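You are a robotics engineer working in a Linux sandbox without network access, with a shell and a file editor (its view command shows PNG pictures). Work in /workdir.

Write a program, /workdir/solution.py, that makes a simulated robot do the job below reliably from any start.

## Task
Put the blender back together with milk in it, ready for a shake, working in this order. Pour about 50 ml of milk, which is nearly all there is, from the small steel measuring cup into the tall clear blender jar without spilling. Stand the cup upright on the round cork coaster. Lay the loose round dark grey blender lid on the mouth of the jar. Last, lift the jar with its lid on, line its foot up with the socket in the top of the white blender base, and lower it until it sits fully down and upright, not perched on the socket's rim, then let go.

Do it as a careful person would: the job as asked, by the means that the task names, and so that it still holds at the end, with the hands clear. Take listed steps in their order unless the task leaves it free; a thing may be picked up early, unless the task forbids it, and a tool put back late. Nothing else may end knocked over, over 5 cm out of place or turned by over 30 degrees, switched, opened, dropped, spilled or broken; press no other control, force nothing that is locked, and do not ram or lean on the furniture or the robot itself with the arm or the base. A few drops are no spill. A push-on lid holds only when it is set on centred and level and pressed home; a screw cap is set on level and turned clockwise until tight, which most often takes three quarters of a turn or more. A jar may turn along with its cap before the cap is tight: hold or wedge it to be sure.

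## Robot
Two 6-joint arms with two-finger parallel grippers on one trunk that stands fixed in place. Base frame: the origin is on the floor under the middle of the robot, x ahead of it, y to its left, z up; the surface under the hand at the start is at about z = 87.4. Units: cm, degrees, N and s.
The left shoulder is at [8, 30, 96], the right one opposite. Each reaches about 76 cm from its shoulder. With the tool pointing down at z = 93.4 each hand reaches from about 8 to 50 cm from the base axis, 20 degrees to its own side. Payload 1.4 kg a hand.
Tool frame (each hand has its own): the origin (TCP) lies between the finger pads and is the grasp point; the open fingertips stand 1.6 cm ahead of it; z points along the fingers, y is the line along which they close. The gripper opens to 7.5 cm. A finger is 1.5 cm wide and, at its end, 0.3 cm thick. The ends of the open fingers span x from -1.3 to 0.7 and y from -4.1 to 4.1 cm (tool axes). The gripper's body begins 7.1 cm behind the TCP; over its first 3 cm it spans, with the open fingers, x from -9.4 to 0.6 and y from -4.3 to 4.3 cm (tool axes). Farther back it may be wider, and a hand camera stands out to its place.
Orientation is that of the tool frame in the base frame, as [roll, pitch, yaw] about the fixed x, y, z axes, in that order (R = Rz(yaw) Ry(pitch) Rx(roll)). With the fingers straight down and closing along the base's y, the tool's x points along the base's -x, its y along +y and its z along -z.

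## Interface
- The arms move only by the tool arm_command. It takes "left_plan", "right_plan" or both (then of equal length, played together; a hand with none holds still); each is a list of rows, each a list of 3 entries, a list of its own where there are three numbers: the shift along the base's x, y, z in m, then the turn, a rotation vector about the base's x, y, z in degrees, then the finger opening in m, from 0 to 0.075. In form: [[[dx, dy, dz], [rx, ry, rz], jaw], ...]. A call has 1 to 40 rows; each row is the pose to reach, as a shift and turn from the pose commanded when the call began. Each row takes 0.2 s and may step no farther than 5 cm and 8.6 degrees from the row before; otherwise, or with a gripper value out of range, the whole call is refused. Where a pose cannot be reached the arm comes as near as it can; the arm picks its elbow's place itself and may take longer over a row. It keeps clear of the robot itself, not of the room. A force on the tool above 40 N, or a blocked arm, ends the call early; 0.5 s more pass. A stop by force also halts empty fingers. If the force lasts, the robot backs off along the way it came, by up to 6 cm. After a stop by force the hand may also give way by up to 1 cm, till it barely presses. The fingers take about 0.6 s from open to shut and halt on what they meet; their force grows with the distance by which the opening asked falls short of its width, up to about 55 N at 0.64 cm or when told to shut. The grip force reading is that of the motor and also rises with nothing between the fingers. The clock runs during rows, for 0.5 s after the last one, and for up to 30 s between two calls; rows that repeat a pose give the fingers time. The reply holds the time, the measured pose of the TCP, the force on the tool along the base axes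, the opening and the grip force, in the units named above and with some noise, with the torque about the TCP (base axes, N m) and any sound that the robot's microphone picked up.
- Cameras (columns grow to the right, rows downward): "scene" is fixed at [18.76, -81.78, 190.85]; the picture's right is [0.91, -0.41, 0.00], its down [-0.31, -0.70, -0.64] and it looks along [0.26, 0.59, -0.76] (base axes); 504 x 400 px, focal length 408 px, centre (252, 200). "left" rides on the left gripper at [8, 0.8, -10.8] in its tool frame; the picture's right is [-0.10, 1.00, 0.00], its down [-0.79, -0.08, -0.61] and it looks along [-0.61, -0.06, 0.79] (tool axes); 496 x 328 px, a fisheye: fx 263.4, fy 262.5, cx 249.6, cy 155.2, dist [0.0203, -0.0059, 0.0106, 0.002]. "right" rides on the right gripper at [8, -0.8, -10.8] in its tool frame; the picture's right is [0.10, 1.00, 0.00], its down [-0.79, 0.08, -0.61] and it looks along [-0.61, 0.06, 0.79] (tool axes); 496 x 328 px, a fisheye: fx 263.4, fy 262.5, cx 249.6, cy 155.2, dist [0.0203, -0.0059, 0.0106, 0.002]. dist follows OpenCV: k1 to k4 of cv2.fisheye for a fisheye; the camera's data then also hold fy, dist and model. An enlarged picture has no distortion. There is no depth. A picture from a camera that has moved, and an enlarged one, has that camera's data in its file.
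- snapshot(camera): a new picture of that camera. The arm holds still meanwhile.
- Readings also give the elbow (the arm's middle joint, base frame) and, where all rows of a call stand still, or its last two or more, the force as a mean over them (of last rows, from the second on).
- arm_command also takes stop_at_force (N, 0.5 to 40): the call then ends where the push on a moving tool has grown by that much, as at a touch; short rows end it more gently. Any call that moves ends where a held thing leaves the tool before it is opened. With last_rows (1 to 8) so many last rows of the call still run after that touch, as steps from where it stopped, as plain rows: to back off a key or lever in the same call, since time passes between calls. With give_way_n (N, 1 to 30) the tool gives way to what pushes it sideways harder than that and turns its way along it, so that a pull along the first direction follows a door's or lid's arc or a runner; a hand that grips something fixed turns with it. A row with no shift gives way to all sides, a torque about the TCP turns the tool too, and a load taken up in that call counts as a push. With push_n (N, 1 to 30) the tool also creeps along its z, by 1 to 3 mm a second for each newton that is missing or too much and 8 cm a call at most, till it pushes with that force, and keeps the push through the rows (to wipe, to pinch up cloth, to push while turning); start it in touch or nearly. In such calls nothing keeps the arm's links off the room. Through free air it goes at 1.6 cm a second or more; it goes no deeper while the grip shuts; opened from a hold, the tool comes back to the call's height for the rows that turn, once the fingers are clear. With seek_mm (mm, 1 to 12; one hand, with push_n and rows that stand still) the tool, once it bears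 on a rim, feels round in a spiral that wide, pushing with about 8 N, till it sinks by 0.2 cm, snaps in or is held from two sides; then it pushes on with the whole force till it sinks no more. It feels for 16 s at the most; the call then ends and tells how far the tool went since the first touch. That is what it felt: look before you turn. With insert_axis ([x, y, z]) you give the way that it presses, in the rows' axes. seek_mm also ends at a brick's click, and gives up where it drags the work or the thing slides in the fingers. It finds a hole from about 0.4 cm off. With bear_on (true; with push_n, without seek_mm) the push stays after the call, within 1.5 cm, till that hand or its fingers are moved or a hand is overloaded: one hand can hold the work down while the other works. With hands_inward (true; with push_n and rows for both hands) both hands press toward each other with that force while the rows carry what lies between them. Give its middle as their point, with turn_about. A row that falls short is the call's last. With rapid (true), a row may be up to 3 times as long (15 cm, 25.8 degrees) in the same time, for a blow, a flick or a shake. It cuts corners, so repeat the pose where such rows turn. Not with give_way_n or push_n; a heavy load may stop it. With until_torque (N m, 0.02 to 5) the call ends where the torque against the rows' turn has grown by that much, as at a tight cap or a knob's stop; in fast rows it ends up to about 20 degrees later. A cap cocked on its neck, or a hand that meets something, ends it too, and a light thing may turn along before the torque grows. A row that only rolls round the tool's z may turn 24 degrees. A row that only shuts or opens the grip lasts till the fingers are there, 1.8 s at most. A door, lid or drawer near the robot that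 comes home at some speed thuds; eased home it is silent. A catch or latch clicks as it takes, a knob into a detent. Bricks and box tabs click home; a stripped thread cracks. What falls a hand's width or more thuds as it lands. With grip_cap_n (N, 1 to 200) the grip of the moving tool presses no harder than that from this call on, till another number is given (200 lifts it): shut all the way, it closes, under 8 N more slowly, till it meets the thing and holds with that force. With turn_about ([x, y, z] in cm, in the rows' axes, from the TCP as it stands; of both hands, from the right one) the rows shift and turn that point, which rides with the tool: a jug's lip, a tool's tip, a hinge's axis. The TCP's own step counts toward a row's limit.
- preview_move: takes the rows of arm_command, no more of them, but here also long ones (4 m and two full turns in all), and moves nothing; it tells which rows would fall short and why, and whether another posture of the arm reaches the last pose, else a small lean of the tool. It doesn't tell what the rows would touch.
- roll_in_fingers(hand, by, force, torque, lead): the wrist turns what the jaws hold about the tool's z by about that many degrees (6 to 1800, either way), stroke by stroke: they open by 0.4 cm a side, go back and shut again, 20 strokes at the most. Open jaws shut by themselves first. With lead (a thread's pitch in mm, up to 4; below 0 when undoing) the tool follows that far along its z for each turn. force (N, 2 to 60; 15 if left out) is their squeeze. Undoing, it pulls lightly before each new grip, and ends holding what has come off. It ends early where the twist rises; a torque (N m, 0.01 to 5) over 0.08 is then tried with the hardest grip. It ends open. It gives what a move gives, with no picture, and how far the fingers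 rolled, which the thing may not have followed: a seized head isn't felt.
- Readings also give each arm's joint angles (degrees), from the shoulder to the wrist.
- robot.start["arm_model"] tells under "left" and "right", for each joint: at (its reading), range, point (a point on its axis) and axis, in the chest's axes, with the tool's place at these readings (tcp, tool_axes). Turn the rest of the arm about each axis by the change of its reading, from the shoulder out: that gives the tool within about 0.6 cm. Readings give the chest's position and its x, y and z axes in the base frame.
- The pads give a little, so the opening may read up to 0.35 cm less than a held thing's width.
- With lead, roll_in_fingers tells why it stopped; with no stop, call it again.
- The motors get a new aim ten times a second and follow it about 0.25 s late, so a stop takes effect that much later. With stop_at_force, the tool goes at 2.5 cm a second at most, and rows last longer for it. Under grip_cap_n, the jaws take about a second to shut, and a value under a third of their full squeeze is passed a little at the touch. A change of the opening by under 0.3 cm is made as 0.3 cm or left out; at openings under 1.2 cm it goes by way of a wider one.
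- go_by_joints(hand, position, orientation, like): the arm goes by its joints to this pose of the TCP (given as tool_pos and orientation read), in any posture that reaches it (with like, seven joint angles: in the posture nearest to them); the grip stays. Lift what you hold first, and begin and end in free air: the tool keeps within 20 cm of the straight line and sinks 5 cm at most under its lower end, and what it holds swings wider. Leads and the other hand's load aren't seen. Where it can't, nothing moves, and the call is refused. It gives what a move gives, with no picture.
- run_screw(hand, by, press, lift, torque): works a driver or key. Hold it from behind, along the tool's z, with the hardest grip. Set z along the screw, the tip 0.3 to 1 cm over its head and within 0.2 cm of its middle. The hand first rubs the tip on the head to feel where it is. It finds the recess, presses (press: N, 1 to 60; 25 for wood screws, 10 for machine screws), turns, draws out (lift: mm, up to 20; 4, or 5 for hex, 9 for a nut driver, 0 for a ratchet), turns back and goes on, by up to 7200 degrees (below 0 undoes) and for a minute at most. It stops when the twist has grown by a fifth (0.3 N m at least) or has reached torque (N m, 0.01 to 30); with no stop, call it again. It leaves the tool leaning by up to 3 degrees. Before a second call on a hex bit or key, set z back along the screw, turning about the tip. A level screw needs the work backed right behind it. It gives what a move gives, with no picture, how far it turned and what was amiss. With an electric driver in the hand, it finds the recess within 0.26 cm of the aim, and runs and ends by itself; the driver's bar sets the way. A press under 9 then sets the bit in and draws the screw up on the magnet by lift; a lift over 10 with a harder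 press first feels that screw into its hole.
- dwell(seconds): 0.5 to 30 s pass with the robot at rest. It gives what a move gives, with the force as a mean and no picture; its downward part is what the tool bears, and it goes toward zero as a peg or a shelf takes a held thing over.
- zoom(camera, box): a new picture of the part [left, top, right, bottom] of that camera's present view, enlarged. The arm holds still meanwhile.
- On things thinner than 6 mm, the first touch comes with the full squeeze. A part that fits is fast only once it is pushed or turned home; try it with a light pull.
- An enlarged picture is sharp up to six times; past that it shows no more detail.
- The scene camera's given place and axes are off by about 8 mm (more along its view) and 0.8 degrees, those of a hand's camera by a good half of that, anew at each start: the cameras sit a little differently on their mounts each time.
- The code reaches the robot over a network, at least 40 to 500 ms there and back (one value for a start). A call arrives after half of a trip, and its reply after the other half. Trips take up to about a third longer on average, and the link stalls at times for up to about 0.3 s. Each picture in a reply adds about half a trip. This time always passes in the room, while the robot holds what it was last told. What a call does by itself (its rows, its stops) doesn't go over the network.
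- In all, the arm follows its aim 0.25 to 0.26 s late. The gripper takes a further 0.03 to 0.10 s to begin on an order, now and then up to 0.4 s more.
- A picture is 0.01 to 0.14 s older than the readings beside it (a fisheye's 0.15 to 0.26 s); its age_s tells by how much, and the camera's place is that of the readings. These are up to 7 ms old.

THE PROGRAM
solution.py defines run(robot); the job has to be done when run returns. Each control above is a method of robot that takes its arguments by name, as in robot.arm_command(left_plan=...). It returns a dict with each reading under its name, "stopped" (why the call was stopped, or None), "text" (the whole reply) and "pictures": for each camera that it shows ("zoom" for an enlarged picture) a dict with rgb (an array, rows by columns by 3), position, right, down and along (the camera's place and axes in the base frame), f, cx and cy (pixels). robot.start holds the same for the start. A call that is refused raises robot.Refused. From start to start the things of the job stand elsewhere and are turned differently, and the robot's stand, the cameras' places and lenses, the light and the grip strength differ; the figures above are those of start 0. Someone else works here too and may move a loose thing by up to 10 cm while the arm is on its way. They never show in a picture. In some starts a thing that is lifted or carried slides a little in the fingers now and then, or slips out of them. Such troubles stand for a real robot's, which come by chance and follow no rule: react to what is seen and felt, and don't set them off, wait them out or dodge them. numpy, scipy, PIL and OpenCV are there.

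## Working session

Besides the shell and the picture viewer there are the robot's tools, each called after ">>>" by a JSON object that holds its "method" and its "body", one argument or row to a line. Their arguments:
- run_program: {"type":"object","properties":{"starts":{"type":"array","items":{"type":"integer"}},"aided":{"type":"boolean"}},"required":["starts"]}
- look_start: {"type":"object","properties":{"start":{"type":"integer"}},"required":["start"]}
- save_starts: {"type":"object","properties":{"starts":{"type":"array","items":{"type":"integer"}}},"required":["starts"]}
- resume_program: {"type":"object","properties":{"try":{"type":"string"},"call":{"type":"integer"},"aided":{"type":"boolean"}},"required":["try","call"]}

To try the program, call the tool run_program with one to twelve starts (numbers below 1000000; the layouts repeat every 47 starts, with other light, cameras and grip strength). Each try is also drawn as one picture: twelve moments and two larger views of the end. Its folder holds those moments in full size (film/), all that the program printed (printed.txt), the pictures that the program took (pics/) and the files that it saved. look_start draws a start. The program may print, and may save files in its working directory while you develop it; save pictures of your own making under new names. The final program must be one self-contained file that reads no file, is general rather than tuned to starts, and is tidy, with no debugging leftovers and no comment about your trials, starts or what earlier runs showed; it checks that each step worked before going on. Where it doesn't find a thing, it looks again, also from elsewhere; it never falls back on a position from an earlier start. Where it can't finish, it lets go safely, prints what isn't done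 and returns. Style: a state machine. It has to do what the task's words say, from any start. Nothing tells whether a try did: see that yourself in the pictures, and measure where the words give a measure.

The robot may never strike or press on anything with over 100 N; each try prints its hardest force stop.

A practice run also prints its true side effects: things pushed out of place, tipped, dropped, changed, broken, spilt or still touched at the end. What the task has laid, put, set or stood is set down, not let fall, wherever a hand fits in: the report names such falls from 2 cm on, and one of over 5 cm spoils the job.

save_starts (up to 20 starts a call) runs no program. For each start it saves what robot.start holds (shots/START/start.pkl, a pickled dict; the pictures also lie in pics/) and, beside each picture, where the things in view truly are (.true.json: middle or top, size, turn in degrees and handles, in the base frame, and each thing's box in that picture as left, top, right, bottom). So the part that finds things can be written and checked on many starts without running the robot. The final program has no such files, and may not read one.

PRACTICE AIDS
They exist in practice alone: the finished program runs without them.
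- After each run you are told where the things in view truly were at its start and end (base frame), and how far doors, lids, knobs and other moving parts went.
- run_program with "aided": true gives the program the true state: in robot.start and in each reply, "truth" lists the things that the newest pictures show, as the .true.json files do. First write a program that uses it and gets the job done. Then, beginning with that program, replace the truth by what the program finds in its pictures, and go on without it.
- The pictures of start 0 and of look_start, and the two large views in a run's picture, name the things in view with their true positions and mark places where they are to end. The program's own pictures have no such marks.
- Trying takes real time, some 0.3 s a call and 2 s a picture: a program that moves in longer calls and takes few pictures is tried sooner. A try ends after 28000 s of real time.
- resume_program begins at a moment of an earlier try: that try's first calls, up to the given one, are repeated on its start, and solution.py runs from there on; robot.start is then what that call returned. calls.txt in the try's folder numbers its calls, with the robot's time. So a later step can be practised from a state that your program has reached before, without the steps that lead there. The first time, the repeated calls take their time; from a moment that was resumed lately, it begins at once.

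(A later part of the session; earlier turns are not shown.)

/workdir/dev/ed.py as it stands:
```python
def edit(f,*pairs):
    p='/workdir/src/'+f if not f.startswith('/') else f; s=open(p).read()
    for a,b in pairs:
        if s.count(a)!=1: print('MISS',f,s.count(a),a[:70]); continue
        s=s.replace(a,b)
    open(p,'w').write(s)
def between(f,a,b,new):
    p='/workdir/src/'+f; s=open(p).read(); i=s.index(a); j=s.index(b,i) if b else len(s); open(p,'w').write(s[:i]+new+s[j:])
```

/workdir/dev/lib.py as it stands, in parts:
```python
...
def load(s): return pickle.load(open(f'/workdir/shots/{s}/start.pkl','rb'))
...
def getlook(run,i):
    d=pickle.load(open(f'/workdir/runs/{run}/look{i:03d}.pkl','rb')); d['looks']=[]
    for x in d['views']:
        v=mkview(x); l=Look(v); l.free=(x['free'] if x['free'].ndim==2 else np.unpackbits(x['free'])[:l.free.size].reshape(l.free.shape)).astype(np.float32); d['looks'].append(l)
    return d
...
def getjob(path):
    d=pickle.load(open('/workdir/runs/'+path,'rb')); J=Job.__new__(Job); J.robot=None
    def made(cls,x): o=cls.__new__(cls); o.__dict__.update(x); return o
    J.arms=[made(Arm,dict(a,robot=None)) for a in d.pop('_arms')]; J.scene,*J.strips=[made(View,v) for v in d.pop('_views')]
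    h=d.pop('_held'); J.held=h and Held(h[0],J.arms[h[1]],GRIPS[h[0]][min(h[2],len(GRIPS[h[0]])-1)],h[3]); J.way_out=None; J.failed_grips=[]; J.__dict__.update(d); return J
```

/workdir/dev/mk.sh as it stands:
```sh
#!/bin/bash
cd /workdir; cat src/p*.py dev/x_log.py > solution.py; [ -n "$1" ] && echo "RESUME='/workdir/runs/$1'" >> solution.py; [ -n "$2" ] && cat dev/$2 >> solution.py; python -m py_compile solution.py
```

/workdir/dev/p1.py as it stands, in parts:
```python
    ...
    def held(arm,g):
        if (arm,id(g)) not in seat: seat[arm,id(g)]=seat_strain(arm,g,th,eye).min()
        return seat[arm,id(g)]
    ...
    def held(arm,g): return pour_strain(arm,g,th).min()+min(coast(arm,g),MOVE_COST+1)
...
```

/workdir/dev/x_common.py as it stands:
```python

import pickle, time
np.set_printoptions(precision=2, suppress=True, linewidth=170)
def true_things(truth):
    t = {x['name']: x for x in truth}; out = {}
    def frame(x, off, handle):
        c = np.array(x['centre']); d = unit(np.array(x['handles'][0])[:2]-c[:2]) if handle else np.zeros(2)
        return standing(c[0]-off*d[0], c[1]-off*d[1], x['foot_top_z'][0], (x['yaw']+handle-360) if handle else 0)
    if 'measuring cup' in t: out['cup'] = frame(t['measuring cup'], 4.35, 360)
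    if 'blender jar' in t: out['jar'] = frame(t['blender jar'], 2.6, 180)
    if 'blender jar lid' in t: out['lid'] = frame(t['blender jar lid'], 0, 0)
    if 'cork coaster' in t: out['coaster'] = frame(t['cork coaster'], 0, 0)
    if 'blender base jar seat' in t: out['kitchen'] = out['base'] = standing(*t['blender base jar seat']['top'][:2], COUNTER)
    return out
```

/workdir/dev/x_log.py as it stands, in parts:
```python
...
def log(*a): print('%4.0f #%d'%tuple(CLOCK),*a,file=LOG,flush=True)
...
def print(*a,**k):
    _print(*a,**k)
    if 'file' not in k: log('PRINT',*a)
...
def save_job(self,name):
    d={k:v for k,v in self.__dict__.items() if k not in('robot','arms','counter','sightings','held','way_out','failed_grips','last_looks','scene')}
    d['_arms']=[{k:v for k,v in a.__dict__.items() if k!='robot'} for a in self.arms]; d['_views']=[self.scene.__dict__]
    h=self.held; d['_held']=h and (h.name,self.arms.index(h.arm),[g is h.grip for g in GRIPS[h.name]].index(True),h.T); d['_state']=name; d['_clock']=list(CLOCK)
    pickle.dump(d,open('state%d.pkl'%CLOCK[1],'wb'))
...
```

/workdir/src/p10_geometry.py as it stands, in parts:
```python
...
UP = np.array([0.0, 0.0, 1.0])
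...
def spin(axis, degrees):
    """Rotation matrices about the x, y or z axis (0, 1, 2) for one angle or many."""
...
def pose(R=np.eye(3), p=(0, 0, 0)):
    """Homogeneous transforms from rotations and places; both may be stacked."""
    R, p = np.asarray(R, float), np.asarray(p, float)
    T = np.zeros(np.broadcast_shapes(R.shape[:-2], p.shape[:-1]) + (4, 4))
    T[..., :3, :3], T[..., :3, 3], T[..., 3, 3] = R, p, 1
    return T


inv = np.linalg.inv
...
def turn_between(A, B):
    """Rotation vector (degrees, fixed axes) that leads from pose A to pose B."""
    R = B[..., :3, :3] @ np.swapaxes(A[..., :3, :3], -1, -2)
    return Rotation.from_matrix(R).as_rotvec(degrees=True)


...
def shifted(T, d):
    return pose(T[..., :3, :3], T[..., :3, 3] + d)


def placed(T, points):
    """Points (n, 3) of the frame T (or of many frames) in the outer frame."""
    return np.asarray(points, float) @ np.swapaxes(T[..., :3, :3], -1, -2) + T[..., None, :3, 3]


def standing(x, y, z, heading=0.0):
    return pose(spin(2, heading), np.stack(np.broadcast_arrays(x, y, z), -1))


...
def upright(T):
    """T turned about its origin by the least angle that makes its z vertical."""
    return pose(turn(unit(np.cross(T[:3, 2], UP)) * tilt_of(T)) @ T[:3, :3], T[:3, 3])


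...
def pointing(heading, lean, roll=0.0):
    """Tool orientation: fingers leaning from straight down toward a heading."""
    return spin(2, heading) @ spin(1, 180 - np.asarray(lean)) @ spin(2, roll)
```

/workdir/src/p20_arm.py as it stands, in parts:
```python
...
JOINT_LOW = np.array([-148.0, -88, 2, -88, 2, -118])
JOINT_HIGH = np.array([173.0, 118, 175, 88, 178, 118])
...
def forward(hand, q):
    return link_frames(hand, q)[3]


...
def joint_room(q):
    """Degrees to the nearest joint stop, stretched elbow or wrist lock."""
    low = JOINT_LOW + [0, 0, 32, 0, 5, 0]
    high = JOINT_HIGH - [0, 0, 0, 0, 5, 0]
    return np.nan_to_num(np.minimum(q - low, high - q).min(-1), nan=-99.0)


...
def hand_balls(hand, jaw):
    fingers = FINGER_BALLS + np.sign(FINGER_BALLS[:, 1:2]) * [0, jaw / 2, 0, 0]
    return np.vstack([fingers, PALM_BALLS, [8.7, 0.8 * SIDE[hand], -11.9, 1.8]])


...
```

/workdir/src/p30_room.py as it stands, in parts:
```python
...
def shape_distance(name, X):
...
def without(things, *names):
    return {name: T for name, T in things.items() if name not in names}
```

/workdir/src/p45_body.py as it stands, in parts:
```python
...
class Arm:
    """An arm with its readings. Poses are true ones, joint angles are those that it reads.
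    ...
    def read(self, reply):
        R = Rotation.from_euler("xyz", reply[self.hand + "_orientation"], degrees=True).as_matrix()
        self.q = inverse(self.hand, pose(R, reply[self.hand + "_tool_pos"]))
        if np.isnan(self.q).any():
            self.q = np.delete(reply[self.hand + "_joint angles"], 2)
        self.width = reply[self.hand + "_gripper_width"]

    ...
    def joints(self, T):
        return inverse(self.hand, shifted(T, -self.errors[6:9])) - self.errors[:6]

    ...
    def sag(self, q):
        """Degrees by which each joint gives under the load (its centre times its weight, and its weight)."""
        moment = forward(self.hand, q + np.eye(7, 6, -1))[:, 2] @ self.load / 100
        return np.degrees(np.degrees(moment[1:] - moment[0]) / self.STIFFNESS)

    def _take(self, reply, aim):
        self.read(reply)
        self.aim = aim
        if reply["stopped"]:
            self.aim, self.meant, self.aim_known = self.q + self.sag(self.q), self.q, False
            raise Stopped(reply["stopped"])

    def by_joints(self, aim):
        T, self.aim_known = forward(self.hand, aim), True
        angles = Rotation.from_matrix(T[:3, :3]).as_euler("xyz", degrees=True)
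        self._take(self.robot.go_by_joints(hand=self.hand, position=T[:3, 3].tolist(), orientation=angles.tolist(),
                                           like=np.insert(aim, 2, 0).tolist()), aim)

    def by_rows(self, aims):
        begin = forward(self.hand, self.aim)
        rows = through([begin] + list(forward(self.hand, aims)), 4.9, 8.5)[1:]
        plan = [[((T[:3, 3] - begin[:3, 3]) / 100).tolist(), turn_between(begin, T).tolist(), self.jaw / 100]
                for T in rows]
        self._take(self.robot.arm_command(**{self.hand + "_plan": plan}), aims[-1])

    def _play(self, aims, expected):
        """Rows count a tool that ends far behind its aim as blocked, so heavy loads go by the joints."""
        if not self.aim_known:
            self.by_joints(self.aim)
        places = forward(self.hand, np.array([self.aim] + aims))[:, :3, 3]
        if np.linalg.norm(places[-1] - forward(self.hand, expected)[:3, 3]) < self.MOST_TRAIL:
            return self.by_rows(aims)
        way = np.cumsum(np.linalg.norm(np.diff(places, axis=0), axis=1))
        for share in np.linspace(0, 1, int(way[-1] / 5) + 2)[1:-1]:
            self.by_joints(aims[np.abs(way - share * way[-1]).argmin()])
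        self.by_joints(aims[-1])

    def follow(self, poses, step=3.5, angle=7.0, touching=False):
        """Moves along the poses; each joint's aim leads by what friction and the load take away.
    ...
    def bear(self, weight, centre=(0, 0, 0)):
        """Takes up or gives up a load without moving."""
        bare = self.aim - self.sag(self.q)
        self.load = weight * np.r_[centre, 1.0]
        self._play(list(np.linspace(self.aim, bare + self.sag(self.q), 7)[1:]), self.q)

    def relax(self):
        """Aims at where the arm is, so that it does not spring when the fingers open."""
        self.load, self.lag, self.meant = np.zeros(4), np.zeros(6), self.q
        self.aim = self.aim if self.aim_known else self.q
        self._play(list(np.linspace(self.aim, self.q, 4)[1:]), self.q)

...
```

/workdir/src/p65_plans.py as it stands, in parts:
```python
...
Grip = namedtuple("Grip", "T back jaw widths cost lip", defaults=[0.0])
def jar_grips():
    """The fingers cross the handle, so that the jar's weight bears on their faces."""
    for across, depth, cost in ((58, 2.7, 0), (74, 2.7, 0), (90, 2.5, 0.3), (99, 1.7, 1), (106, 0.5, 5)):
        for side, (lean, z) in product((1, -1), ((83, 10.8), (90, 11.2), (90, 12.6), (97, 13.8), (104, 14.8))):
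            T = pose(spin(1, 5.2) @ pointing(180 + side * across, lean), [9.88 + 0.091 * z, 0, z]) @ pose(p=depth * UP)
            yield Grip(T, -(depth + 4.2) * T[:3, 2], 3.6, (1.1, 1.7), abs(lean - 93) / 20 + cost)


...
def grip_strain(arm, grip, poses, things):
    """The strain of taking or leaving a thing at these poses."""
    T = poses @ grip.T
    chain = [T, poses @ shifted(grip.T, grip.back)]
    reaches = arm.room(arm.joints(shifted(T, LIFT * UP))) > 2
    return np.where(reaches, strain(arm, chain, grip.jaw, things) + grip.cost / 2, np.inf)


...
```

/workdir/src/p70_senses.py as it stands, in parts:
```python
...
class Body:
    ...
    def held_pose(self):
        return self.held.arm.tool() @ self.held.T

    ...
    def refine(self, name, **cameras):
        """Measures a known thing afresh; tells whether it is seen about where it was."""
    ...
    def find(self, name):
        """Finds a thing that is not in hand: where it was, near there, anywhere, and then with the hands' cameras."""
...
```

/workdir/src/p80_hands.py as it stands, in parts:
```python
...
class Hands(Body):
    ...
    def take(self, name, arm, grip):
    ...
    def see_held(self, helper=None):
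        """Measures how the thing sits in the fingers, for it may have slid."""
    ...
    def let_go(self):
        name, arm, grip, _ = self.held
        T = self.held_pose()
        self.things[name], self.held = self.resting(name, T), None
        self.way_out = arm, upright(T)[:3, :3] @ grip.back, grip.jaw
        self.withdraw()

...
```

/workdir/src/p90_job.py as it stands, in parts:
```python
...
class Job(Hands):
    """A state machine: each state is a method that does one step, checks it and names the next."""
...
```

```bash
cd /workdir && cut -c1-220 runs/032_start8/log.txt; tail -12 runs/032_start8/calls.txt | cut -c1-300
```

```text
 515 #386 refine closed jar True (44.49,-8.36,91.40 h-90.5 t0.0) d [-0.03 -0.06  0.  ] [0.59] TRUE [44.3, -11.4, 102.4] y89.0 t0 z91.4 L0
 515 #386 #### GRIP (82, 2.7, 97, 13.8) 0.0376867183132783 gap 0.6821626994863694
 531 #397 closed 1.49
 534 #402 held closed jar (43.63,-8.33,93.16 h-90.2 t2.6) d [-0.84 -0.12 -0.12] [0.2 2.2 0.6] [0.4  0.19] w 1.49 TRUE [44.2, -11.6, 104.0] y89.0 t2 z92.6 L1
 538 #403 creep lift 0.5 [ 0.04 -0.02 -0.03 -0.05  0.05  0.02] [0.02 0.03 0.06]
 540 #404 creep lift 0.5 [ 0.02 -0.02 -0.03  0.04  0.02 -0.01] [0.   0.01 0.02]
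 542 #405 creep lift 2 [-0.07 -0.01 -0.03  0.02 -0.17 -0.01] [-0.   -0.01  0.01]
 545 #408 creep up 0.5 [-0.12  0.02  0.05 -0.17 -0.11  0.04] [ 0.04 -0.04  0.01]
 546 #409 creep up 0.5 [-0.    0.02 -0.03  0.   -0.01 -0.01] [ 0.01 -0.    0.01]
 549 #410 creep up 2 [ 0.   -0.02 -0.06  0.08  0.    0.  ] [-0.   -0.    0.03]
 549 #412 held closed jar (44.19,-8.57,99.62 h-90.5 t0.7) d [-0.29 -0.07 -0.07] [0.  0.6 0.6] [0.47 0.21] w 1.49 TRUE [44.5, -11.8, 110.5] y88.0 t2 z99.1 L2
 559 #420 held closed jar (44.54,-8.16,94.69 h-90.2 t1.0) d [ 0.02  0.01 -0.06] [-0.  -0.1 -0.2] [0.47 0.19] w 1.49 TRUE [44.9, -11.3, 105.7] y89.0 t2 z94.2 L3
 568 #425 creep hold 0.5 [-0.06 -0.05 -0.03  0.16 -0.16 -0.02] [-0.03 -0.02 -0.02]
 569 #426 creep hold 0.5 [ 0.02  0.01 -0.01 -0.    0.02 -0.  ] [-0.    0.01  0.  ]
 572 #427 creep hold 2 [ 0.01 -0.01  0.03 -0.03  0.01 -0.  ] [-0.01 -0.   -0.01]
 572 #427 joints 15 trail [ 0.2 -2.4 -1.9 -9.2  0.7  3.8] sag [ 0.  -1.9 -2.1 -9.2  0.4  4. ]
 572 #429 held closed jar (44.43,-8.19,93.52 h-90.5 t0.3) d [-0.01  0.05  0.03] [ 0.2  0.1 -0.1] [0.46 0.18] w 1.49 TRUE [44.6, -11.6, 104.5] y88.0 t2 z93.0 L4
 580 #432 lowered [-0.02 -0.19 -0.27]
 586 #436 refine closed jar True (45.05,-8.98,91.40 h-91.9 t0.0) d [ 0.58 -0.43  0.  ] [0.73] TRUE [44.8, -11.9, 102.4] y87.0 t0 z91.4 L5
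 586 #437 refine closed jar True (45.05,-8.98,91.40 h-91.9 t0.0) d [ 0.01 -0.    0.  ] [0.73] TRUE [44.8, -11.9, 102.4] y87.0 t0 z91.4 L6
 586 #437 #### GRIP (74, 2.7, 97, 13.8) 0.10165311278333182 gap 0.6821742217982341
 598 #447 closed 1.49
 600 #452 held closed jar (44.71,-8.54,92.78 h-92.5 t1.4) d [-0.2   0.31 -0.24] [1.1 0.4 0.3] [0.5  0.14] w 1.49 TRUE [44.6, -12.1, 103.8] y88.0 t2 z92.4 L7
 606 #453 creep lift 0.5 [-0.14 -0.11 -0.01  0.11 -0.24  0.01] [-0.02 -0.05  0.04]
 607 #454 creep lift 0.5 [-0.   -0.   -0.04  0.03 -0.   -0.01] [ 0.01 -0.    0.02]
 609 #455 creep lift 2 [ 0.02 -0.03 -0.04  0.05  0.02 -0.02] [0.01 0.01 0.03]
 612 #458 creep up 0.5 [ 0.08  0.02 -0.01  0.25  0.17  0.01] [-0.05  0.01 -0.11]
 613 #459 creep up 0.5 [-0.07  0.02 -0.03  0.   -0.17  0.01] [-0.   -0.01  0.01]
 616 #460 creep up 2 [ 0.05 -0.03 -0.06  0.09  0.14 -0.03] [ 0.02 -0.01  0.04]
 616 #462 held closed jar (44.53,-9.33,99.66 h-91.7 t1.2) d [-0.52 -0.32  0.01] [-1.1  1.   0.3] [0.51 0.22] w 1.49 TRUE [44.7, -12.2, 110.7] y88.0 t2 z99.4 L8
 626 #470 held closed jar (44.76,-8.85,94.87 h-91.2 t1.9) d [-0.22 -0.06  0.01] [0.1 0.5 0.2] [0.46 0.2 ] w 1.49 TRUE [45.2, -12.0, 105.8] y88.0 t1 z94.5 L9
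 636 #476 creep hold 0.5 [ 0.06  0.07 -0.01 -0.14  0.06  0.04] [0.03 0.05 0.03]
 637 #477 creep hold 0.5 [-0.07  0.01 -0.03  0.01 -0.17  0.01] [-0.   -0.01  0.01]
 639 #478 creep hold 2 [-0.   -0.   -0.04  0.04 -0.   -0.02] [ 0.01 -0.    0.02]
 639 #478 joints 33 trail [ 0.3 -1.7 -2.8 -9.5  1.   3.7] sag [ 0.  -1.9 -2.1 -9.1  0.6  3.9]
 639 #480 held closed jar (45.14,-8.89,93.61 h-92.2 t0.5) d [ 0.06  0.04 -0.  ] [ 0.1 -0.  -0.2] [0.48 0.19] w 1.49 TRUE [45.1, -12.2, 104.6] y88.0 t2 z93.3 L10
 648 #484 lowered [ 0.1  -0.02 -0.3 ]
 654 #488 refine closed jar True (45.53,-9.40,91.40 h-92.5 t0.0) d [ 0.38 -0.4   0.  ] [0.71] TRUE [45.2, -12.4, 102.4] y87.0 t0 z91.4 L11
 654 #489 refine closed jar True (45.55,-9.42,91.40 h-92.3 t0.0) d [ 0.02 -0.02  0.  ] [0.72] TRUE [45.2, -12.4, 102.4] y87.0 t0 z91.4 L12
 654 #489 #### GRIP (66, 2.7, 97, 13.8) 0.08682567176438134 gap 0.682191735526265
 665 #498 closed 1.49
 667 #503 held closed jar (44.76,-9.65,92.82 h-92.9 t2.3) d [-0.56 -0.31 -0.21] [-0.6  1.  -0.2] [0.56 0.18] w 1.49 TRUE [44.9, -12.5, 103.9] y88.0 t2 z92.4 L13
 673 #504 creep lift 0.5 [-0.05 -0.11  0.01  0.05 -0.05 -0.04] [-0.   -0.04  0.04]
 674 #505 creep lift 0.5 [-0.01  0.05  0.01 -0.14 -0.    0.07] [0.02 0.02 0.03]
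 676 #506 creep lift 2 [-0.06  0.01 -0.06  0.01 -0.16 -0.01] [ 0.   -0.01  0.02]
 679 #509 creep up 0.5 [ 0.01 -0.    0.01 -0.03 -0.06  0.36] [-0.07  0.13  0.07]
 680 #510 creep up 0.5 [-0.06  0.01 -0.02 -0.01 -0.16  0.01] [-0.01 -0.01  0.01]
 683 #511 creep up 2 [-0.02 -0.02 -0.04  0.06 -0.02 -0.01] [ 0.   -0.01  0.03]
 683 #513 held closed jar (45.54,-9.69,99.59 h-92.2 t0.5) d [-0.19 -0.14 -0.01] [-0.3  0.5  0.3] [0.57 0.21] w 1.49 TRUE [45.4, -12.5, 110.6] y88.0 t1 z99.4 L14
 693 #521 held closed jar (44.65,-9.68,94.71 h-91.3 t3.5) d [-0.92 -0.4  -0.25] [-1.2  2.1  0.8] [0.53 0.17] w 1.49 TRUE [45.2, -12.5, 105.8] y90.0 t4 z94.1 L15
 700 #524 creep hold 0.5 [ 0.    0.02  0.01 -0.03  0.    0.  ] [ 0.    0.   -0.01]
 701 #525 creep hold 0.5 [ 0.02  0.01  0.   -0.    0.02  0.01] [-0.01  0.01 -0.01]
 704 #526 creep hold 2 [ 0.    0.01  0.04 -0.03  0.    0.02] [-0.01  0.   -0.02]
 704 #526 joints 49 trail [ 0.2 -1.5 -1.6 -8.8  1.6  3.7] sag [ 0.  -1.9 -2.  -8.7  1.1  3.7]
 704 #528 held closed jar (45.67,-9.29,93.47 h-93.0 t0.3) d [ 0.02 -0.01 -0.03] [-0.1  0.1 -0.6] [0.54 0.18] w 1.49 TRUE [45.4, -12.4, 104.6] y89.0 t0 z93.4 L16
 714 #533 lowered [-0.12 -0.03 -0.36]
 719 #537 refine closed jar True (45.44,-9.57,91.40 h-90.4 t0.0) d [ 0.01 -0.12  0.  ] [0.69] TRUE [45.2, -12.6, 102.4] y89.0 t0 z91.4 L17
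 719 #538 refine closed jar True (45.44,-9.56,91.40 h-90.2 t0.0) d [0. 0. 0.] [0.7] TRUE [45.2, -12.6, 102.4] y89.0 t0 z91.4 L18
 719 #538 #### GRIP (66, 3.5, 97, 13.8) 0.020344911688681647 gap 0.7393474378245005
 731 #548 closed 1.46
 733 #552 held closed jar (40.64,-11.98,92.67 h-85.3 t15.0) d [-4.77 -2.59 -0.6 ] [-7.  12.7  4.1] [0.54 0.13] w 1.49 TRUE [43.1, -13.5, 103.6] y95.0 t15 z90.2 L19
 739 #553 creep lift 0.5 [-0.04 -0.04 -0.01 -0.09 -0.03  0.03] [ 0.03 -0.01  0.07]
 740 #554 creep lift 0.5 [ 0.   -0.03 -0.02  0.04  0.   -0.01] [ 0.   -0.    0.02]
 742 #555 creep lift 2 [-0.   -0.03 -0.1   0.11 -0.   -0.03] [ 0.03 -0.    0.05]
 745 #558 creep up 0.5 [-0.06  0.02 -0.01 -0.04 -0.15  0.02] [-0.01 -0.02 -0.01]
 746 #559 creep up 0.5 [-0.    0.01 -0.03  0.03 -0.    0.  ] [0.01 0.   0.01]
 749 #560 creep up 2 [ 0.02 -0.01 -0.02  0.03  0.02 -0.01] [-0.    0.01  0.01]
 749 #562 held closed jar (43.41,-10.53,99.62 h-88.4 t5.7) d [-1.98 -1.05 -0.48] [-2.9  5.8  1.3] [0.6  0.12] w 1.49 TRUE [44.3, -12.9, 110.7] y91.0 t6 z98.7 L20
 758 #568 held closed jar (49.41,-9.42,97.80 h-90.1 t1.6) d [ 0.01  0.05 -0.02] [ 0.1  0.1 -0.2] [0.59 0.11] w 1.49 TRUE [49.5, -12.4, 108.9] y90.0 t1 z97.6 L21
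 758 #568 PRINT take_jar: it found no way there; nothing moved
 758 #568 == recover real 1027 cpu 65 pics 50
558 745.3 s dwell
559 746.4 s dwell
560 749.0 s dwell
561 749.2 s zoom
562 749.4 s snapshot
563 754.3 s go_by_joints
564 755.3 s go_by_joints
565 756.3 s go_by_joints
566 758.1 s arm_command
567 758.3 s zoom
568 758.5 s snapshot
569 762.4 s zoom
```

```bash
cd /workdir/dev && export OMP_NUM_THREADS=1 && cat > t5.py <<'EOF'
from lib import *
J=getjob('031_start8/state385.pkl'); a=J.arms[1]
for run,ii in (('032_start8',(1,7,13,19,20,21)),('031_start8',(83,85,86,87,88))):
  for i in ii:
    d=getlook(run,i); q=a.joints(d['tool'][1]); hT=inv(d['tool'][1])@d['T']; a.load=6.4*np.r_[placed(hT,[[0.5,0,11]])[0],1]
    print(run,i,q,a.sag(q).round(1),'jar in tool',inv(hT)[:3,3], 'trail',np.linalg.norm(forward('right',q+a.sag(q))[:3,3]-forward('right',q)[:3,3]))
    if i in (21,83):
        for T in (upright(d['T']),standing(45.44,-9.56,93.4,-90.2),standing(44.5,-8.3,94,-90.2)): print('   ->',a.joints(T@inv(hT)))
print(load(8)['arm_model']['right'])
EOF
python t5.py
```

```text
032_start8 1 [ 18.19 -10.28 145.66 -50.86 101.88   3.97] [ 0.  -1.9 -2.1 -8.9  0.3  4. ] jar in tool [10.7   2.86 14.51] trail 6.821542353885637
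032_start8 7 [ 14.04 -10.37 146.42 -51.7   92.     5.2 ] [ 0.  -1.9 -2.1 -9.   0.4  3.9] jar in tool [10.4   2.56 14.77] trail 6.903016518441132
032_start8 13 [  8.06  -8.47 145.5  -53.37  77.43   6.94] [ 0.  -1.8 -2.  -8.3  0.6  3.7] jar in tool [ 9.81  2.77 14.49] trail 6.391059837318873
032_start8 19 [  6.71  -4.98 142.67 -54.4   73.92   7.26] [ 0.  -1.7 -1.8 -6.9  0.6  3.7] jar in tool [ 9.41  4.06 15.23] trail 5.563174128435647
032_start8 20 [  9.32  -4.61 139.08 -66.91  81.42  10.19] [ 0.  -1.8 -1.9 -7.3  1.7  3.5] jar in tool [ 9.28  4.23 15.76] trail 6.039494793567302
032_start8 21 [  9.23  11.34 131.66 -79.42  83.33  11.15] [ 0.  -2.1 -1.8 -7.4  2.   3.4] jar in tool [ 9.3   4.23 15.79] trail 6.271744252298454
   -> [  9.21  11.82 132.71 -82.53  83.35  11.22]
   -> [ 10.32  13.35 145.51 -96.8   84.38  10.61]
   -> [ 13.18  10.78 146.67 -95.28  86.86   9.18]
031_start8 83 [  4.83  -7.18 145.17 -57.32  64.66   9.79] [ 0.  -1.7 -1.8 -6.9  1.   3.5] jar in tool [ 9.33  2.91 15.46] trail 5.345846470147795
   -> [  0.51   1.37 157.28 -93.8   63.04  19.06]
   -> [  3.99   7.57 146.41 -88.1   67.56  16.56]
   -> [  6.76   4.49 147.74 -85.89  70.05  15.26]
031_start8 85 [ 10.13  41.92  52.32 -28.46 114.05  -5.54] [ 0.  -3.2 -2.3 -9.6  0.1  3.2] jar in tool [ 9.56  2.94 16.8 ] trail 9.661273647434362
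031_start8 86 [  9.57  49.05  54.43 -55.   110.57 -10.24] [ 0.  -3.2 -2.3 -9.2  0.2  2.8] jar in tool [ 9.41  3.11 16.85] trail 9.496300077082417
031_start8 87 [  9.37  49.79  54.72 -56.11 110.5   -9.55] [ 0.  -3.2 -2.3 -9.3  0.3  2.9] jar in tool [ 9.55  3.15 16.84] trail 9.522494124226538
031_start8 88 [  9.6   49.01  55.04 -55.24 111.02  -9.13] [ 0.  -3.2 -2.3 -9.3  0.2  2.9] jar in tool [ 9.42  2.99 16.94] trail 9.509126604237434
{'at': [-0.24, 8.05, 0.0, 118.35, 53.67, 90.41, -0.3], 'range': [[-148.0, 173.0], [-88.0, 118.0], [0.0, 0.0], [2.0, 175.0], [-88.0, 88.0], [2.0, 178.0], [-118.0, 118.0]], 'point': [[6.0, -30.0, -4.09], [8.0, -30.01, 0.0], [8.0, -30.01, 0.0], [11.7, -30.02, 26.14], [34.98, -30.12, 16.43], [38.92, -30.14, 9.03], [34.96, -30.15, 5.5]], 'axis': [[0.0, 0.0, 1.0], [0.0042, 1.0, 0.0], [0.0, 0.0, 0.0], [0.0042, 1.0, 0.0], [0.0042, 1.0, 0.0], [-1.0, 0.0042, 0.0012], [-0.0012, -0.0071, -1.0]], 'slides': [False, False, False, False, False, False, False], 'tcp': [30.55, -30.25, -7.59], 'tool_axes': [[-1.0, -0.001, 0.0012], [-0.001, 1.0, -0.0071], [-0.0012, -0.0071, -1.0]]}
```

```bash
cd /workdir && cat > dev/x_e1.py <<'EOF'

def jg(across,depth,lean,z,side=-1):
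    T = pose(spin(1, 5.2) @ pointing(180 + side * across, lean), [9.88 + 0.091 * z, 0, z]) @ pose(p=depth * UP)
    return Grip(T, -(depth + 4.2) * T[:3, 2], 3.6, (1.1, 1.7), 0)
def take_jar(self):
    arm=self.arms[1]; n='closed jar'
    for spec in ((58,2.7,97,13.8),(58,2.2,97,13.8),(58,1.6,97,13.8),(58,0.8,97,13.8),(58,2.7,104,14.8),(74,1.6,97,13.8),(74,3.2,97,13.8)):
        g=jg(*spec); self.find(n); T=self.things[n]
        c=grip_strain(arm,g,T[None],without(self.things,n))[0]
        gap=(shape_distance(n,placed(g.T,hand_balls('right',3.6)[:,:3]))-hand_balls('right',3.6)[:,3]).min()
        log('#### GRIP',spec,c,'gap',gap)
        if not np.isfinite(c): continue
        self.take(n,arm,g); G=T@g.T
        arm.follow([shifted(G,8*UP)],1.5); arm.follow([shifted(G,[12,0,12])],2.5); arm.follow([shifted(G,5*UP)],2.5); self.see_held()
        log('tool in jar',inv(self.held.T)[:3,3],'planned',g.T[:3,3],'turn',turn_between(g.T,inv(self.held.T))@g.T[:3,:3])
        arm.follow([G],0.8); arm.bear(0); self.see_held(); self.let_go(); self.refine(n) or self.find(n)
Job.take_jar=take_jar
EOF
dev/mk.sh 031_start8/state385.pkl x_e1.py
```

```text
(no output)
```

>>> {"method": "resume_program", "body": {
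  "try": "031_start8",
  "call": 385,
  "aided": true
}}

```text
start 8: the program ran to its end; ended at 781 s after 193 calls; force stops 0; side effects: none; picture: runs/033_start8/film.png
truly, at the start (base frame, cm): measuring cup middle [48.3, -18.3, 94.0], turned 7.0 degrees; blender jar middle [54.6, 0.0, 102.4], turned 180.0 degrees; cork coaster middle [49.2, 25.1, 91.6], turned -172.0 degrees; blender jar lid middle [50.0, -40.0, 93.5], turned -180.0 degrees; blender base jar seat top [76.5, -16.5, 104.9], turned -80.0 degrees; knotted salt sachet middle [47.5, 48.5, 95.5], turned 180.0 degrees; blender base dial middle [66.7, -18.2, 98.4], turned to 0.0 degrees (shut 0.0, open 140.0); kettle switch middle [69.4, -31.0, 95.2], turned to 0.0 degrees (shut 0.0, open 14.0); pot cupboard right door middle [39.9, 37.1, 48.7], turned to 0.0 degrees (shut 0.0, open 100.0); broccoli floret middle [68.2, 18.7, 105.2], turned -104.0 degrees; broccoli floret middle [68.3, 15.1, 101.3], turned -31.0 degrees; crumpled freezer bag middle [57.0, 64.0, 93.1], turned 180.0 degrees; breakfast top drawer middle [57.8, -1.7, 70.4], slid to 0.0 (shut 0.0, open 40.0)
truly, at the end (base frame, cm): measuring cup middle [46.9, 22.7, 94.5], turned -130.0 degrees; blender jar middle [40.8, -15.6, 102.4], turned 117.0 degrees; cork coaster middle [49.8, 25.7, 91.6], turned -172.0 degrees; blender jar lid middle [39.6, -13.3, 114.9], turned -129.0 degrees; blender base jar seat top [76.5, -16.5, 104.9], turned -80.0 degrees; blender base dial middle [66.7, -18.2, 98.4], turned to 0.0 degrees (shut 0.0, open 140.0); kettle switch middle [69.4, -31.0, 95.2], turned to 0.0 degrees (shut 0.0, open 14.0); knotted salt sachet middle [47.5, 48.5, 95.5], turned 180.0 degrees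; blender base middle [76.5, -16.5, 99.6], turned -80.0 degrees; kettle middle [76.3, -38.2, 102.8], turned -150.0 degrees; kettle lid middle [78.8, -36.8, 112.9], turned to -0.0 degrees (shut 0.0, open 82.0); kettle base middle [79.1, -36.6, 92.5], turned -150.0 degrees
truly, parts that move: blender base dial turns from 0 (shut) to 140 (open) degrees: 0 at the start, 0 to 0 on the way, 0 at the end; kettle switch turns from 0 (shut) to 14 (open) degrees: 0 at the start, 0 to 0 on the way, 0 at the end; pot cupboard right door turns from 0 (shut) to 100 (open) degrees: 0 at the start, 0 to 0 on the way, 0 at the end; breakfast top drawer slides from 0 (shut) to 400 (open) mm: 0 at the start, 0 to 0 on the way, 0 at the end; kettle lid turns from 0 (shut) to 82 (open) degrees: -0 at the start, -0 to -0 on the way, -0 at the end
Not done: seat the jar in the base
```

```bash
cd /workdir && grep -v refine runs/033_start8/log.txt | cut -c1-190
```

```text
 515 #386 #### GRIP (58, 2.7, 97, 13.8) 0.09823958765180331 gap 0.6822148995877881
 532 #398 closed 1.49
 536 #402 held closed jar (43.95,-8.37,92.82 h-92.4 t1.7) d [-0.26 -0.28 -0.11] [-0.1  0.5 -1.1] [0.53 0.21] w 1.49 TRUE [44.1, -11.4, 103.9] y89.0 t2 z92.6 L1
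 547 #410 held closed jar (44.37,-8.47,96.23 h-91.3 t1.0) d [-0.02 -0.05 -0.  ] [-0.2  0.1  0.1] [0.55 0.21] w 1.49 TRUE [44.4, -11.5, 107.3] y90.0 t1 z96.1 L2
 547 #410 tool in jar [ 9.38  2.56 14.31] planned [ 9.75  2.27 14.26] turn [-1.05 -0.43  0.24]
 555 #414 held closed jar (44.26,-8.97,91.25 h-91.2 t0.5) d [0.01 0.22 0.13] [ 0.2 -0.2  1.1] [0.62 0.22] w 1.49 TRUE [44.1, -12.0, 102.5] y89.0 t0 z91.4 L3
 564 #419 #### GRIP (58, 2.2, 97, 13.8) 0.14229053992160512 gap 0.67952398489873
 574 #428 closed 1.51
 577 #432 held closed jar (43.97,-9.19,93.15 h-91.9 t1.0) d [-0.16 -0.18 -0.18] [-0.   0.4 -1.6] [0.54 0.22] w 1.51 TRUE [44.0, -12.2, 104.2] y89.0 t1 z93.0 L6
 587 #440 held closed jar (44.17,-9.46,95.99 h-90.6 t1.4) d [-0.04 -0.04 -0.04] [-0.2  0.1  0.1] [0.5  0.22] w 1.51 TRUE [44.3, -12.5, 107.1] y91.0 t1 z95.9 L7
 587 #440 tool in jar [ 9.62  2.2  14.32] planned [10.01  1.85 14.17] turn [-1.44 -0.5   0.14]
 596 #444 held closed jar (43.96,-9.18,91.21 h-90.8 t0.2) d [0.14 0.19 0.11] [ 0.3 -0.5  0.8] [0.62 0.21] w 1.51 TRUE [43.7, -12.4, 102.5] y90.0 t1 z91.4 L8
 605 #449 #### GRIP (58, 1.6, 97, 13.8) 0.2249988551730703 gap 0.7495051817796352
 617 #460 closed 1.61
 620 #464 held closed jar (43.66,-9.56,92.75 h-90.9 t1.5) d [-0.07 -0.26 -0.35] [-0.2  0.5 -0.8] [0.62 0.19] w 1.58 TRUE [43.7, -12.7, 104.0] y89.0 t2 z92.7 L11
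 631 #472 held closed jar (43.76,-9.59,95.71 h-90.5 t1.8) d [-0.1   0.01  0.04] [0.1 0.2 0.2] [0.55 0.21] w 1.58 TRUE [44.0, -12.8, 106.9] y90.0 t2 z95.5 L12
 631 #472 tool in jar [10.11  1.49 14.39] planned [10.32  1.35 14.07] turn [-0.57 -0.71 -0.31]
 640 #476 held closed jar (43.53,-9.89,91.29 h-89.5 t0.5) d [0.07 0.01 0.23] [-0.4 -0.5  0.8] [0.66 0.24] w 1.58 TRUE [43.4, -12.9, 102.5] y90.0 t0 z91.4 L13
 649 #481 #### GRIP (58, 0.8, 97, 13.8) 0.2713602274345493 gap 0.7366891866628695
 658 #490 closed 1.68
 662 #494 held closed jar (43.07,-10.20,93.00 h-89.2 t1.7) d [-0.43 -0.3  -0.27] [-0.7  1.   0.3] [0.66 0.24] w 1.68 TRUE [43.2, -13.1, 104.1] y91.0 t2 z92.7 L16
 673 #502 held closed jar (42.00,-11.02,95.39 h-86.4 t5.1) d [-1.16 -0.66 -0.25] [-2.   2.6  2.4] [0.58 0.24] w 1.68 TRUE [42.8, -13.4, 106.5] y94.0 t5 z94.5 L17
 673 #502 tool in jar [10.5  1.  14. ] planned [10.73  0.67 13.94] turn [ 2.18 -4.43  0.06]
 681 #506 held closed jar (42.09,-10.79,91.45 h-87.6 t3.7) d [0.14 0.06 0.1 ] [ 0.1 -0.2 -0.4] [0.68 0.22] w 1.68 TRUE [42.5, -13.5, 102.8] y93.0 t4 z91.1 L18
 692 #511 #### GRIP (58, 2.7, 104, 14.8) inf gap 0.6881959699274327
 692 #512 #### GRIP (74, 1.6, 97, 13.8) 0.35050363763211484 gap 0.749447709528497
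 704 #522 closed 1.58
 707 #527 held closed jar (41.92,-10.77,92.93 h-86.2 t0.9) d [ 0.02 -0.15 -0.26] [-0.1  0.   0. ] [0.63 0.15] w 1.58 TRUE [42.0, -13.9, 104.1] y94.0 t2 z92.7 L22
 719 #537 held closed jar (41.32,-10.78,95.98 h-85.2 t3.0) d [-0.72 -0.12  0.18] [-0.1  1.8  0.8] [0.49 0.21] w 1.58 TRUE [42.2, -13.9, 106.9] y94.0 t2 z95.6 L23
 719 #537 tool in jar [10.53  1.73 14.26] planned [10.72  1.53 14.03] turn [ 0.38 -1.8  -0.64]
 726 #542 held closed jar (41.99,-11.21,91.30 h-86.7 t0.6) d [0.57 0.05 0.11] [-0.1 -1.5 -0.9] [0.64 0.22] w 1.58 TRUE [42.0, -14.3, 102.5] y93.0 t1 z91.4 L24
 735 #547 #### GRIP (74, 3.2, 97, 13.8) 0.3847967148686979 gap 0.7602901441768914
 746 #557 closed 1.49
 750 #562 held closed jar (39.95,-12.32,92.85 h-85.1 t6.2) d [-2.   -1.07 -0.33] [-1.7  5.5  1. ] [0.57 0.14] w 1.49 TRUE [41.2, -14.9, 103.9] y95.0 t6 z91.9 L27
 761 #570 held closed jar (39.27,-12.79,95.90 h-83.6 t8.9) d [-0.92 -0.69 -0.09] [-1.7  2.5  0.6] [0.54 0.15] w 1.49 TRUE [41.0, -15.0, 106.9] y97.0 t9 z94.5 L28
 761 #570 tool in jar [ 9.79  3.75 14.83] planned [10.3   3.05 14.27] turn [ 1.22 -8.42  0.3 ]
 770 #574 held closed jar (39.49,-12.75,91.81 h-84.4 t7.1) d [-0.15  0.57  0.36] [1.5 0.5 0.5] [0.58 0.16] w 1.49 TRUE [40.8, -15.4, 103.0] y96.0 t7 z90.9 L29
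 781 #578 PRINT Not done: seat the jar in the base
```

```bash
cd /workdir/dev && cat > e.py <<'EOF'
from ed import *
edit('p65_plans.py',("((58, 2.7, 0), (74, 2.7, 0), (90, 2.5, 0.3), (99, 1.7, 1), (106, 0.5, 5))","((58, 1.8, 0.7), (72, 1.8, 0), (86, 1.8, 0), (99, 1.6, 0.7), (106, 0.5, 5))"),
 ("3.6, (1.1, 1.7), abs","3.6, (1.1, 1.9), abs"))
edit('p20_arm.py',('''    """Degrees to the nearest joint stop, stretched elbow or wrist lock."""
    low = JOINT_LOW + [0, 0, 32, 0, 5, 0]''','''    """Degrees to the nearest joint stop, stretched elbow or wrist lock, with some kept back to bear a load."""
    low = JOINT_LOW + [0, 0, 32, 8, 5, 0]'''))
edit('p45_body.py',('''        self._take(self.robot.go_by_joints(hand=self.hand, position=T[:3, 3].tolist(), orientation=angles.tolist(),
                                           like=np.insert(aim, 2, 0).tolist()), aim)
''','''        try:
            reply = self.robot.go_by_joints(hand=self.hand, position=T[:3, 3].tolist(), orientation=angles.tolist(),
                                            like=np.insert(aim, 2, 0).tolist())
        except self.robot.Refused:
            return self.by_rows([aim])
        self._take(reply, aim)
'''),
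('''        if not self.aim_known:
            self.by_joints(self.aim)
        places = forward(self.hand, np.array([self.aim] + aims))[:, :3, 3]
''','''        if not self.aim_known:
            self.by_joints(np.clip(self.aim, JOINT_LOW + 1, JOINT_HIGH - 1))
        aims = np.clip(aims, JOINT_LOW + 1, JOINT_HIGH - 1)
        places = forward(self.hand, np.vstack([self.aim, aims]))[:, :3, 3]
'''),
("self._play(list(np.linspace(self.aim, bare + self.sag(self.q), 7)[1:]), self.q)","self._play(np.linspace(self.aim, bare + self.sag(self.q), 7)[1:], self.q)"),
("self._play(list(np.linspace(self.aim, self.q, 4)[1:]), self.q)","self._play(np.linspace(self.aim, self.q, 4)[1:], self.q)"))
EOF
python e.py; cat > x_e1.py <<'EOF'

_play=Arm._play
def play(self,aims,expected):
    a0,q0=self.aim,self.q
    _play(self,aims,expected)
    if JOB.held and JOB.held_pose()[0,3]>70:
        q=self.q; self.read(self.robot.dwell(seconds=1.0))
        log('  aim+',(self.aim-a0).round(2),'q+',(self.q-q0).round(2),'err',(self.q-expected).round(2),'creep',(self.q-q).round(2),'miss',(forward(self.hand,self.q)-forward(self.hand,expected))[:3,3])
Arm._play=play
EOF
cd ..; dev/mk.sh 031_start8/state385.pkl x_e1.py
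```

```text
(no output)
```

>>> {"method": "resume_program", "body": {
  "try": "031_start8",
  "call": 385,
  "aided": true
}}

```text
start 8: the program crashed; ended at 516 s after 1 calls; force stops 0; side effects: none; picture: runs/034_start8/film.png
truly, at the start (base frame, cm): measuring cup middle [48.3, -18.3, 94.0], turned 7.0 degrees; blender jar middle [54.6, 0.0, 102.4], turned 180.0 degrees; cork coaster middle [49.2, 25.1, 91.6], turned -172.0 degrees; blender jar lid middle [50.0, -40.0, 93.5], turned -180.0 degrees; blender base jar seat top [76.5, -16.5, 104.9], turned -80.0 degrees; knotted salt sachet middle [47.5, 48.5, 95.5], turned 180.0 degrees; blender base dial middle [66.7, -18.2, 98.4], turned to 0.0 degrees (shut 0.0, open 140.0); kettle switch middle [69.4, -31.0, 95.2], turned to 0.0 degrees (shut 0.0, open 14.0); pot cupboard right door middle [39.9, 37.1, 48.7], turned to 0.0 degrees (shut 0.0, open 100.0); broccoli floret middle [68.2, 18.7, 105.2], turned -104.0 degrees; broccoli floret middle [68.3, 15.1, 101.3], turned -31.0 degrees; crumpled freezer bag middle [57.0, 64.0, 93.1], turned 180.0 degrees; breakfast top drawer middle [57.8, -1.7, 70.4], slid to 0.0 (shut 0.0, open 40.0)
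truly, at the end (base frame, cm): measuring cup middle [46.9, 22.7, 94.5], turned -130.0 degrees; blender jar middle [44.3, -11.4, 102.4], turned 89.0 degrees; cork coaster middle [49.8, 25.7, 91.6], turned -172.0 degrees; blender jar lid middle [44.4, -8.7, 114.9], turned -151.0 degrees; blender base jar seat top [76.5, -16.5, 104.9], turned -80.0 degrees; blender base dial middle [66.7, -18.2, 98.4], turned to 0.0 degrees (shut 0.0, open 140.0); knotted salt sachet middle [47.5, 48.5, 95.5], turned 180.0 degrees; broccoli floret middle [71.1, 7.1, 102.2], turned 12.0 degrees; broccoli floret middle [74.1, 4.4, 103.7], turned 105.0 degrees; broccoli floret middle [71.2, 11.6, 103.2], turned -129.0 degrees; broccoli floret middle [70.0, 10.7, 98.8], turned 165.0 degrees; broccoli floret middle [68.2, 18.7, 105.2], turned -104.0 degrees; broccoli floret middle [68.3, 15.1, 101.3], turned -31.0 degrees; blender base middle [76.5, -16.5, 99.6], turned -80.0 degrees; broccoli floret middle [77.4, 4.6, 100.5], turned -75.0 degrees; broccoli floret middle [75.2, 11.5, 103.5], turned -165.0 degrees
truly, parts that move: blender base dial turns from 0 (shut) to 140 (open) degrees: 0 at the start, 0 to 0 on the way, 0 at the end; kettle switch turns from 0 (shut) to 14 (open) degrees: 0 at the start, 0 to 0 on the way, 0 at the end; pot cupboard right door turns from 0 (shut) to 100 (open) degrees: 0 at the start, 0 to 0 on the way, 0 at the end; breakfast top drawer slides from 0 (shut) to 400 (open) mm: 0 at the start, 0 to 0 on the way, 0 at the end
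Traceback (most recent call last):
  File "solution.py", line 1902, in run
    state=d.pop('_state'); CLOCK[:]=d.pop('_clock'); JOB.__dict__.update(d); JOB.survey=getattr(JOB,state); JOB.run()
                                                                                                            ~~~~~~~^^
  File "solution.py", line 1558, in run
    state = state()
  File "solution.py", line 1846, in g
    if before: before(self,*a,**k)
               ~~~~~~^^^^^^^^^^^^^
  File "solution.py", line 1889, in f
    if self.calibrated and name not in('recover','give_up'): self.arms[0].by_rows([self.arms[0].aim]); save_job(self,name)
                                                                                                       ~~~~~~~~^^^^^^^^^^^
  File "solution.py", line 1886, in save_job
    pickle.dump(d,open('state%d.pkl'%CLOCK[1],'wb'))
    ~~~~~~~~~~~^^^^^^^^^^^^^^^^^^^^^^^^^^^^^^^^^^^^^
_pickle.PicklingError: Can't pickle <class '<run_path>.Job'>: import of module '<run_path>' failed
```

```bash
cd /workdir && grep -v refine runs/034_start8/log.txt | cut -c1-200 | sed 's/  */ /g'
```

```text
(no output)
```

```bash
cd /workdir && sed -i "s/if k not in('robot','arms',/if k not in('survey','robot','arms',/" dev/x_log.py && dev/mk.sh 031_start8/state385.pkl x_e1.py
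```

```text
(no output)
```

>>> {"method": "resume_program", "body": {
  "try": "031_start8",
  "call": 385,
  "aided": true
}}

```text
start 8: the program ran to its end; ended at 1048 s after 403 calls; force stops 0; side effects: none; picture: runs/035_start8/film.png
truly, at the start (base frame, cm): measuring cup middle [48.3, -18.3, 94.0], turned 7.0 degrees; blender jar middle [54.6, 0.0, 102.4], turned 180.0 degrees; cork coaster middle [49.2, 25.1, 91.6], turned -172.0 degrees; blender jar lid middle [50.0, -40.0, 93.5], turned -180.0 degrees; blender base jar seat top [76.5, -16.5, 104.9], turned -80.0 degrees; knotted salt sachet middle [47.5, 48.5, 95.5], turned 180.0 degrees; blender base dial middle [66.7, -18.2, 98.4], turned to 0.0 degrees (shut 0.0, open 140.0); kettle switch middle [69.4, -31.0, 95.2], turned to 0.0 degrees (shut 0.0, open 14.0); pot cupboard right door middle [39.9, 37.1, 48.7], turned to 0.0 degrees (shut 0.0, open 100.0); broccoli floret middle [68.2, 18.7, 105.2], turned -104.0 degrees; broccoli floret middle [68.3, 15.1, 101.3], turned -31.0 degrees; crumpled freezer bag middle [57.0, 64.0, 93.1], turned 180.0 degrees; breakfast top drawer middle [57.8, -1.7, 70.4], slid to 0.0 (shut 0.0, open 40.0)
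truly, at the end (base frame, cm): measuring cup middle [46.9, 22.7, 94.5], turned -130.0 degrees; blender jar middle [74.5, -18.4, 115.9], turned 45.0 degrees; cork coaster middle [49.8, 25.7, 91.6], turned -172.0 degrees; blender jar lid middle [76.3, -16.5, 128.4], turned 165.0 degrees; aluminium dutch pot lid middle [-7.3, -66.5, 104.8], turned -155.0 degrees; aluminium dutch pot middle [-7.3, -66.5, 97.7], turned -155.0 degrees; knotted salt sachet middle [47.5, 48.5, 95.5], turned 180.0 degrees; coffee maker brew button middle [41.0, -70.0, 118.6], slid to -0.0 (shut 0.0, open 0.3); coffee carafe middle [46.1, -76.3, 104.2], turned 138.0 degrees
truly, parts that move: blender base dial turns from 0 (shut) to 140 (open) degrees: 0 at the start, 0 to 0 on the way, 0 at the end; kettle switch turns from 0 (shut) to 14 (open) degrees: 0 at the start, 0 to 0 on the way, 0 at the end; pot cupboard right door turns from 0 (shut) to 100 (open) degrees: 0 at the start, 0 to 0 on the way, 0 at the end; breakfast top drawer slides from 0 (shut) to 400 (open) mm: 0 at the start, 0 to 0 on the way, 0 at the end; kettle lid turns from 0 (shut) to 82 (open) degrees: -0 at the start, -0 to -0 on the way, -0 at the end; coffee maker brew button slides from 0 (shut) to 3 (open) mm: -0 at the start, -0 to -0 on the way, -0 at the end
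seat_jar: the jar's foot does not enter the socket
The blender is ready.
```

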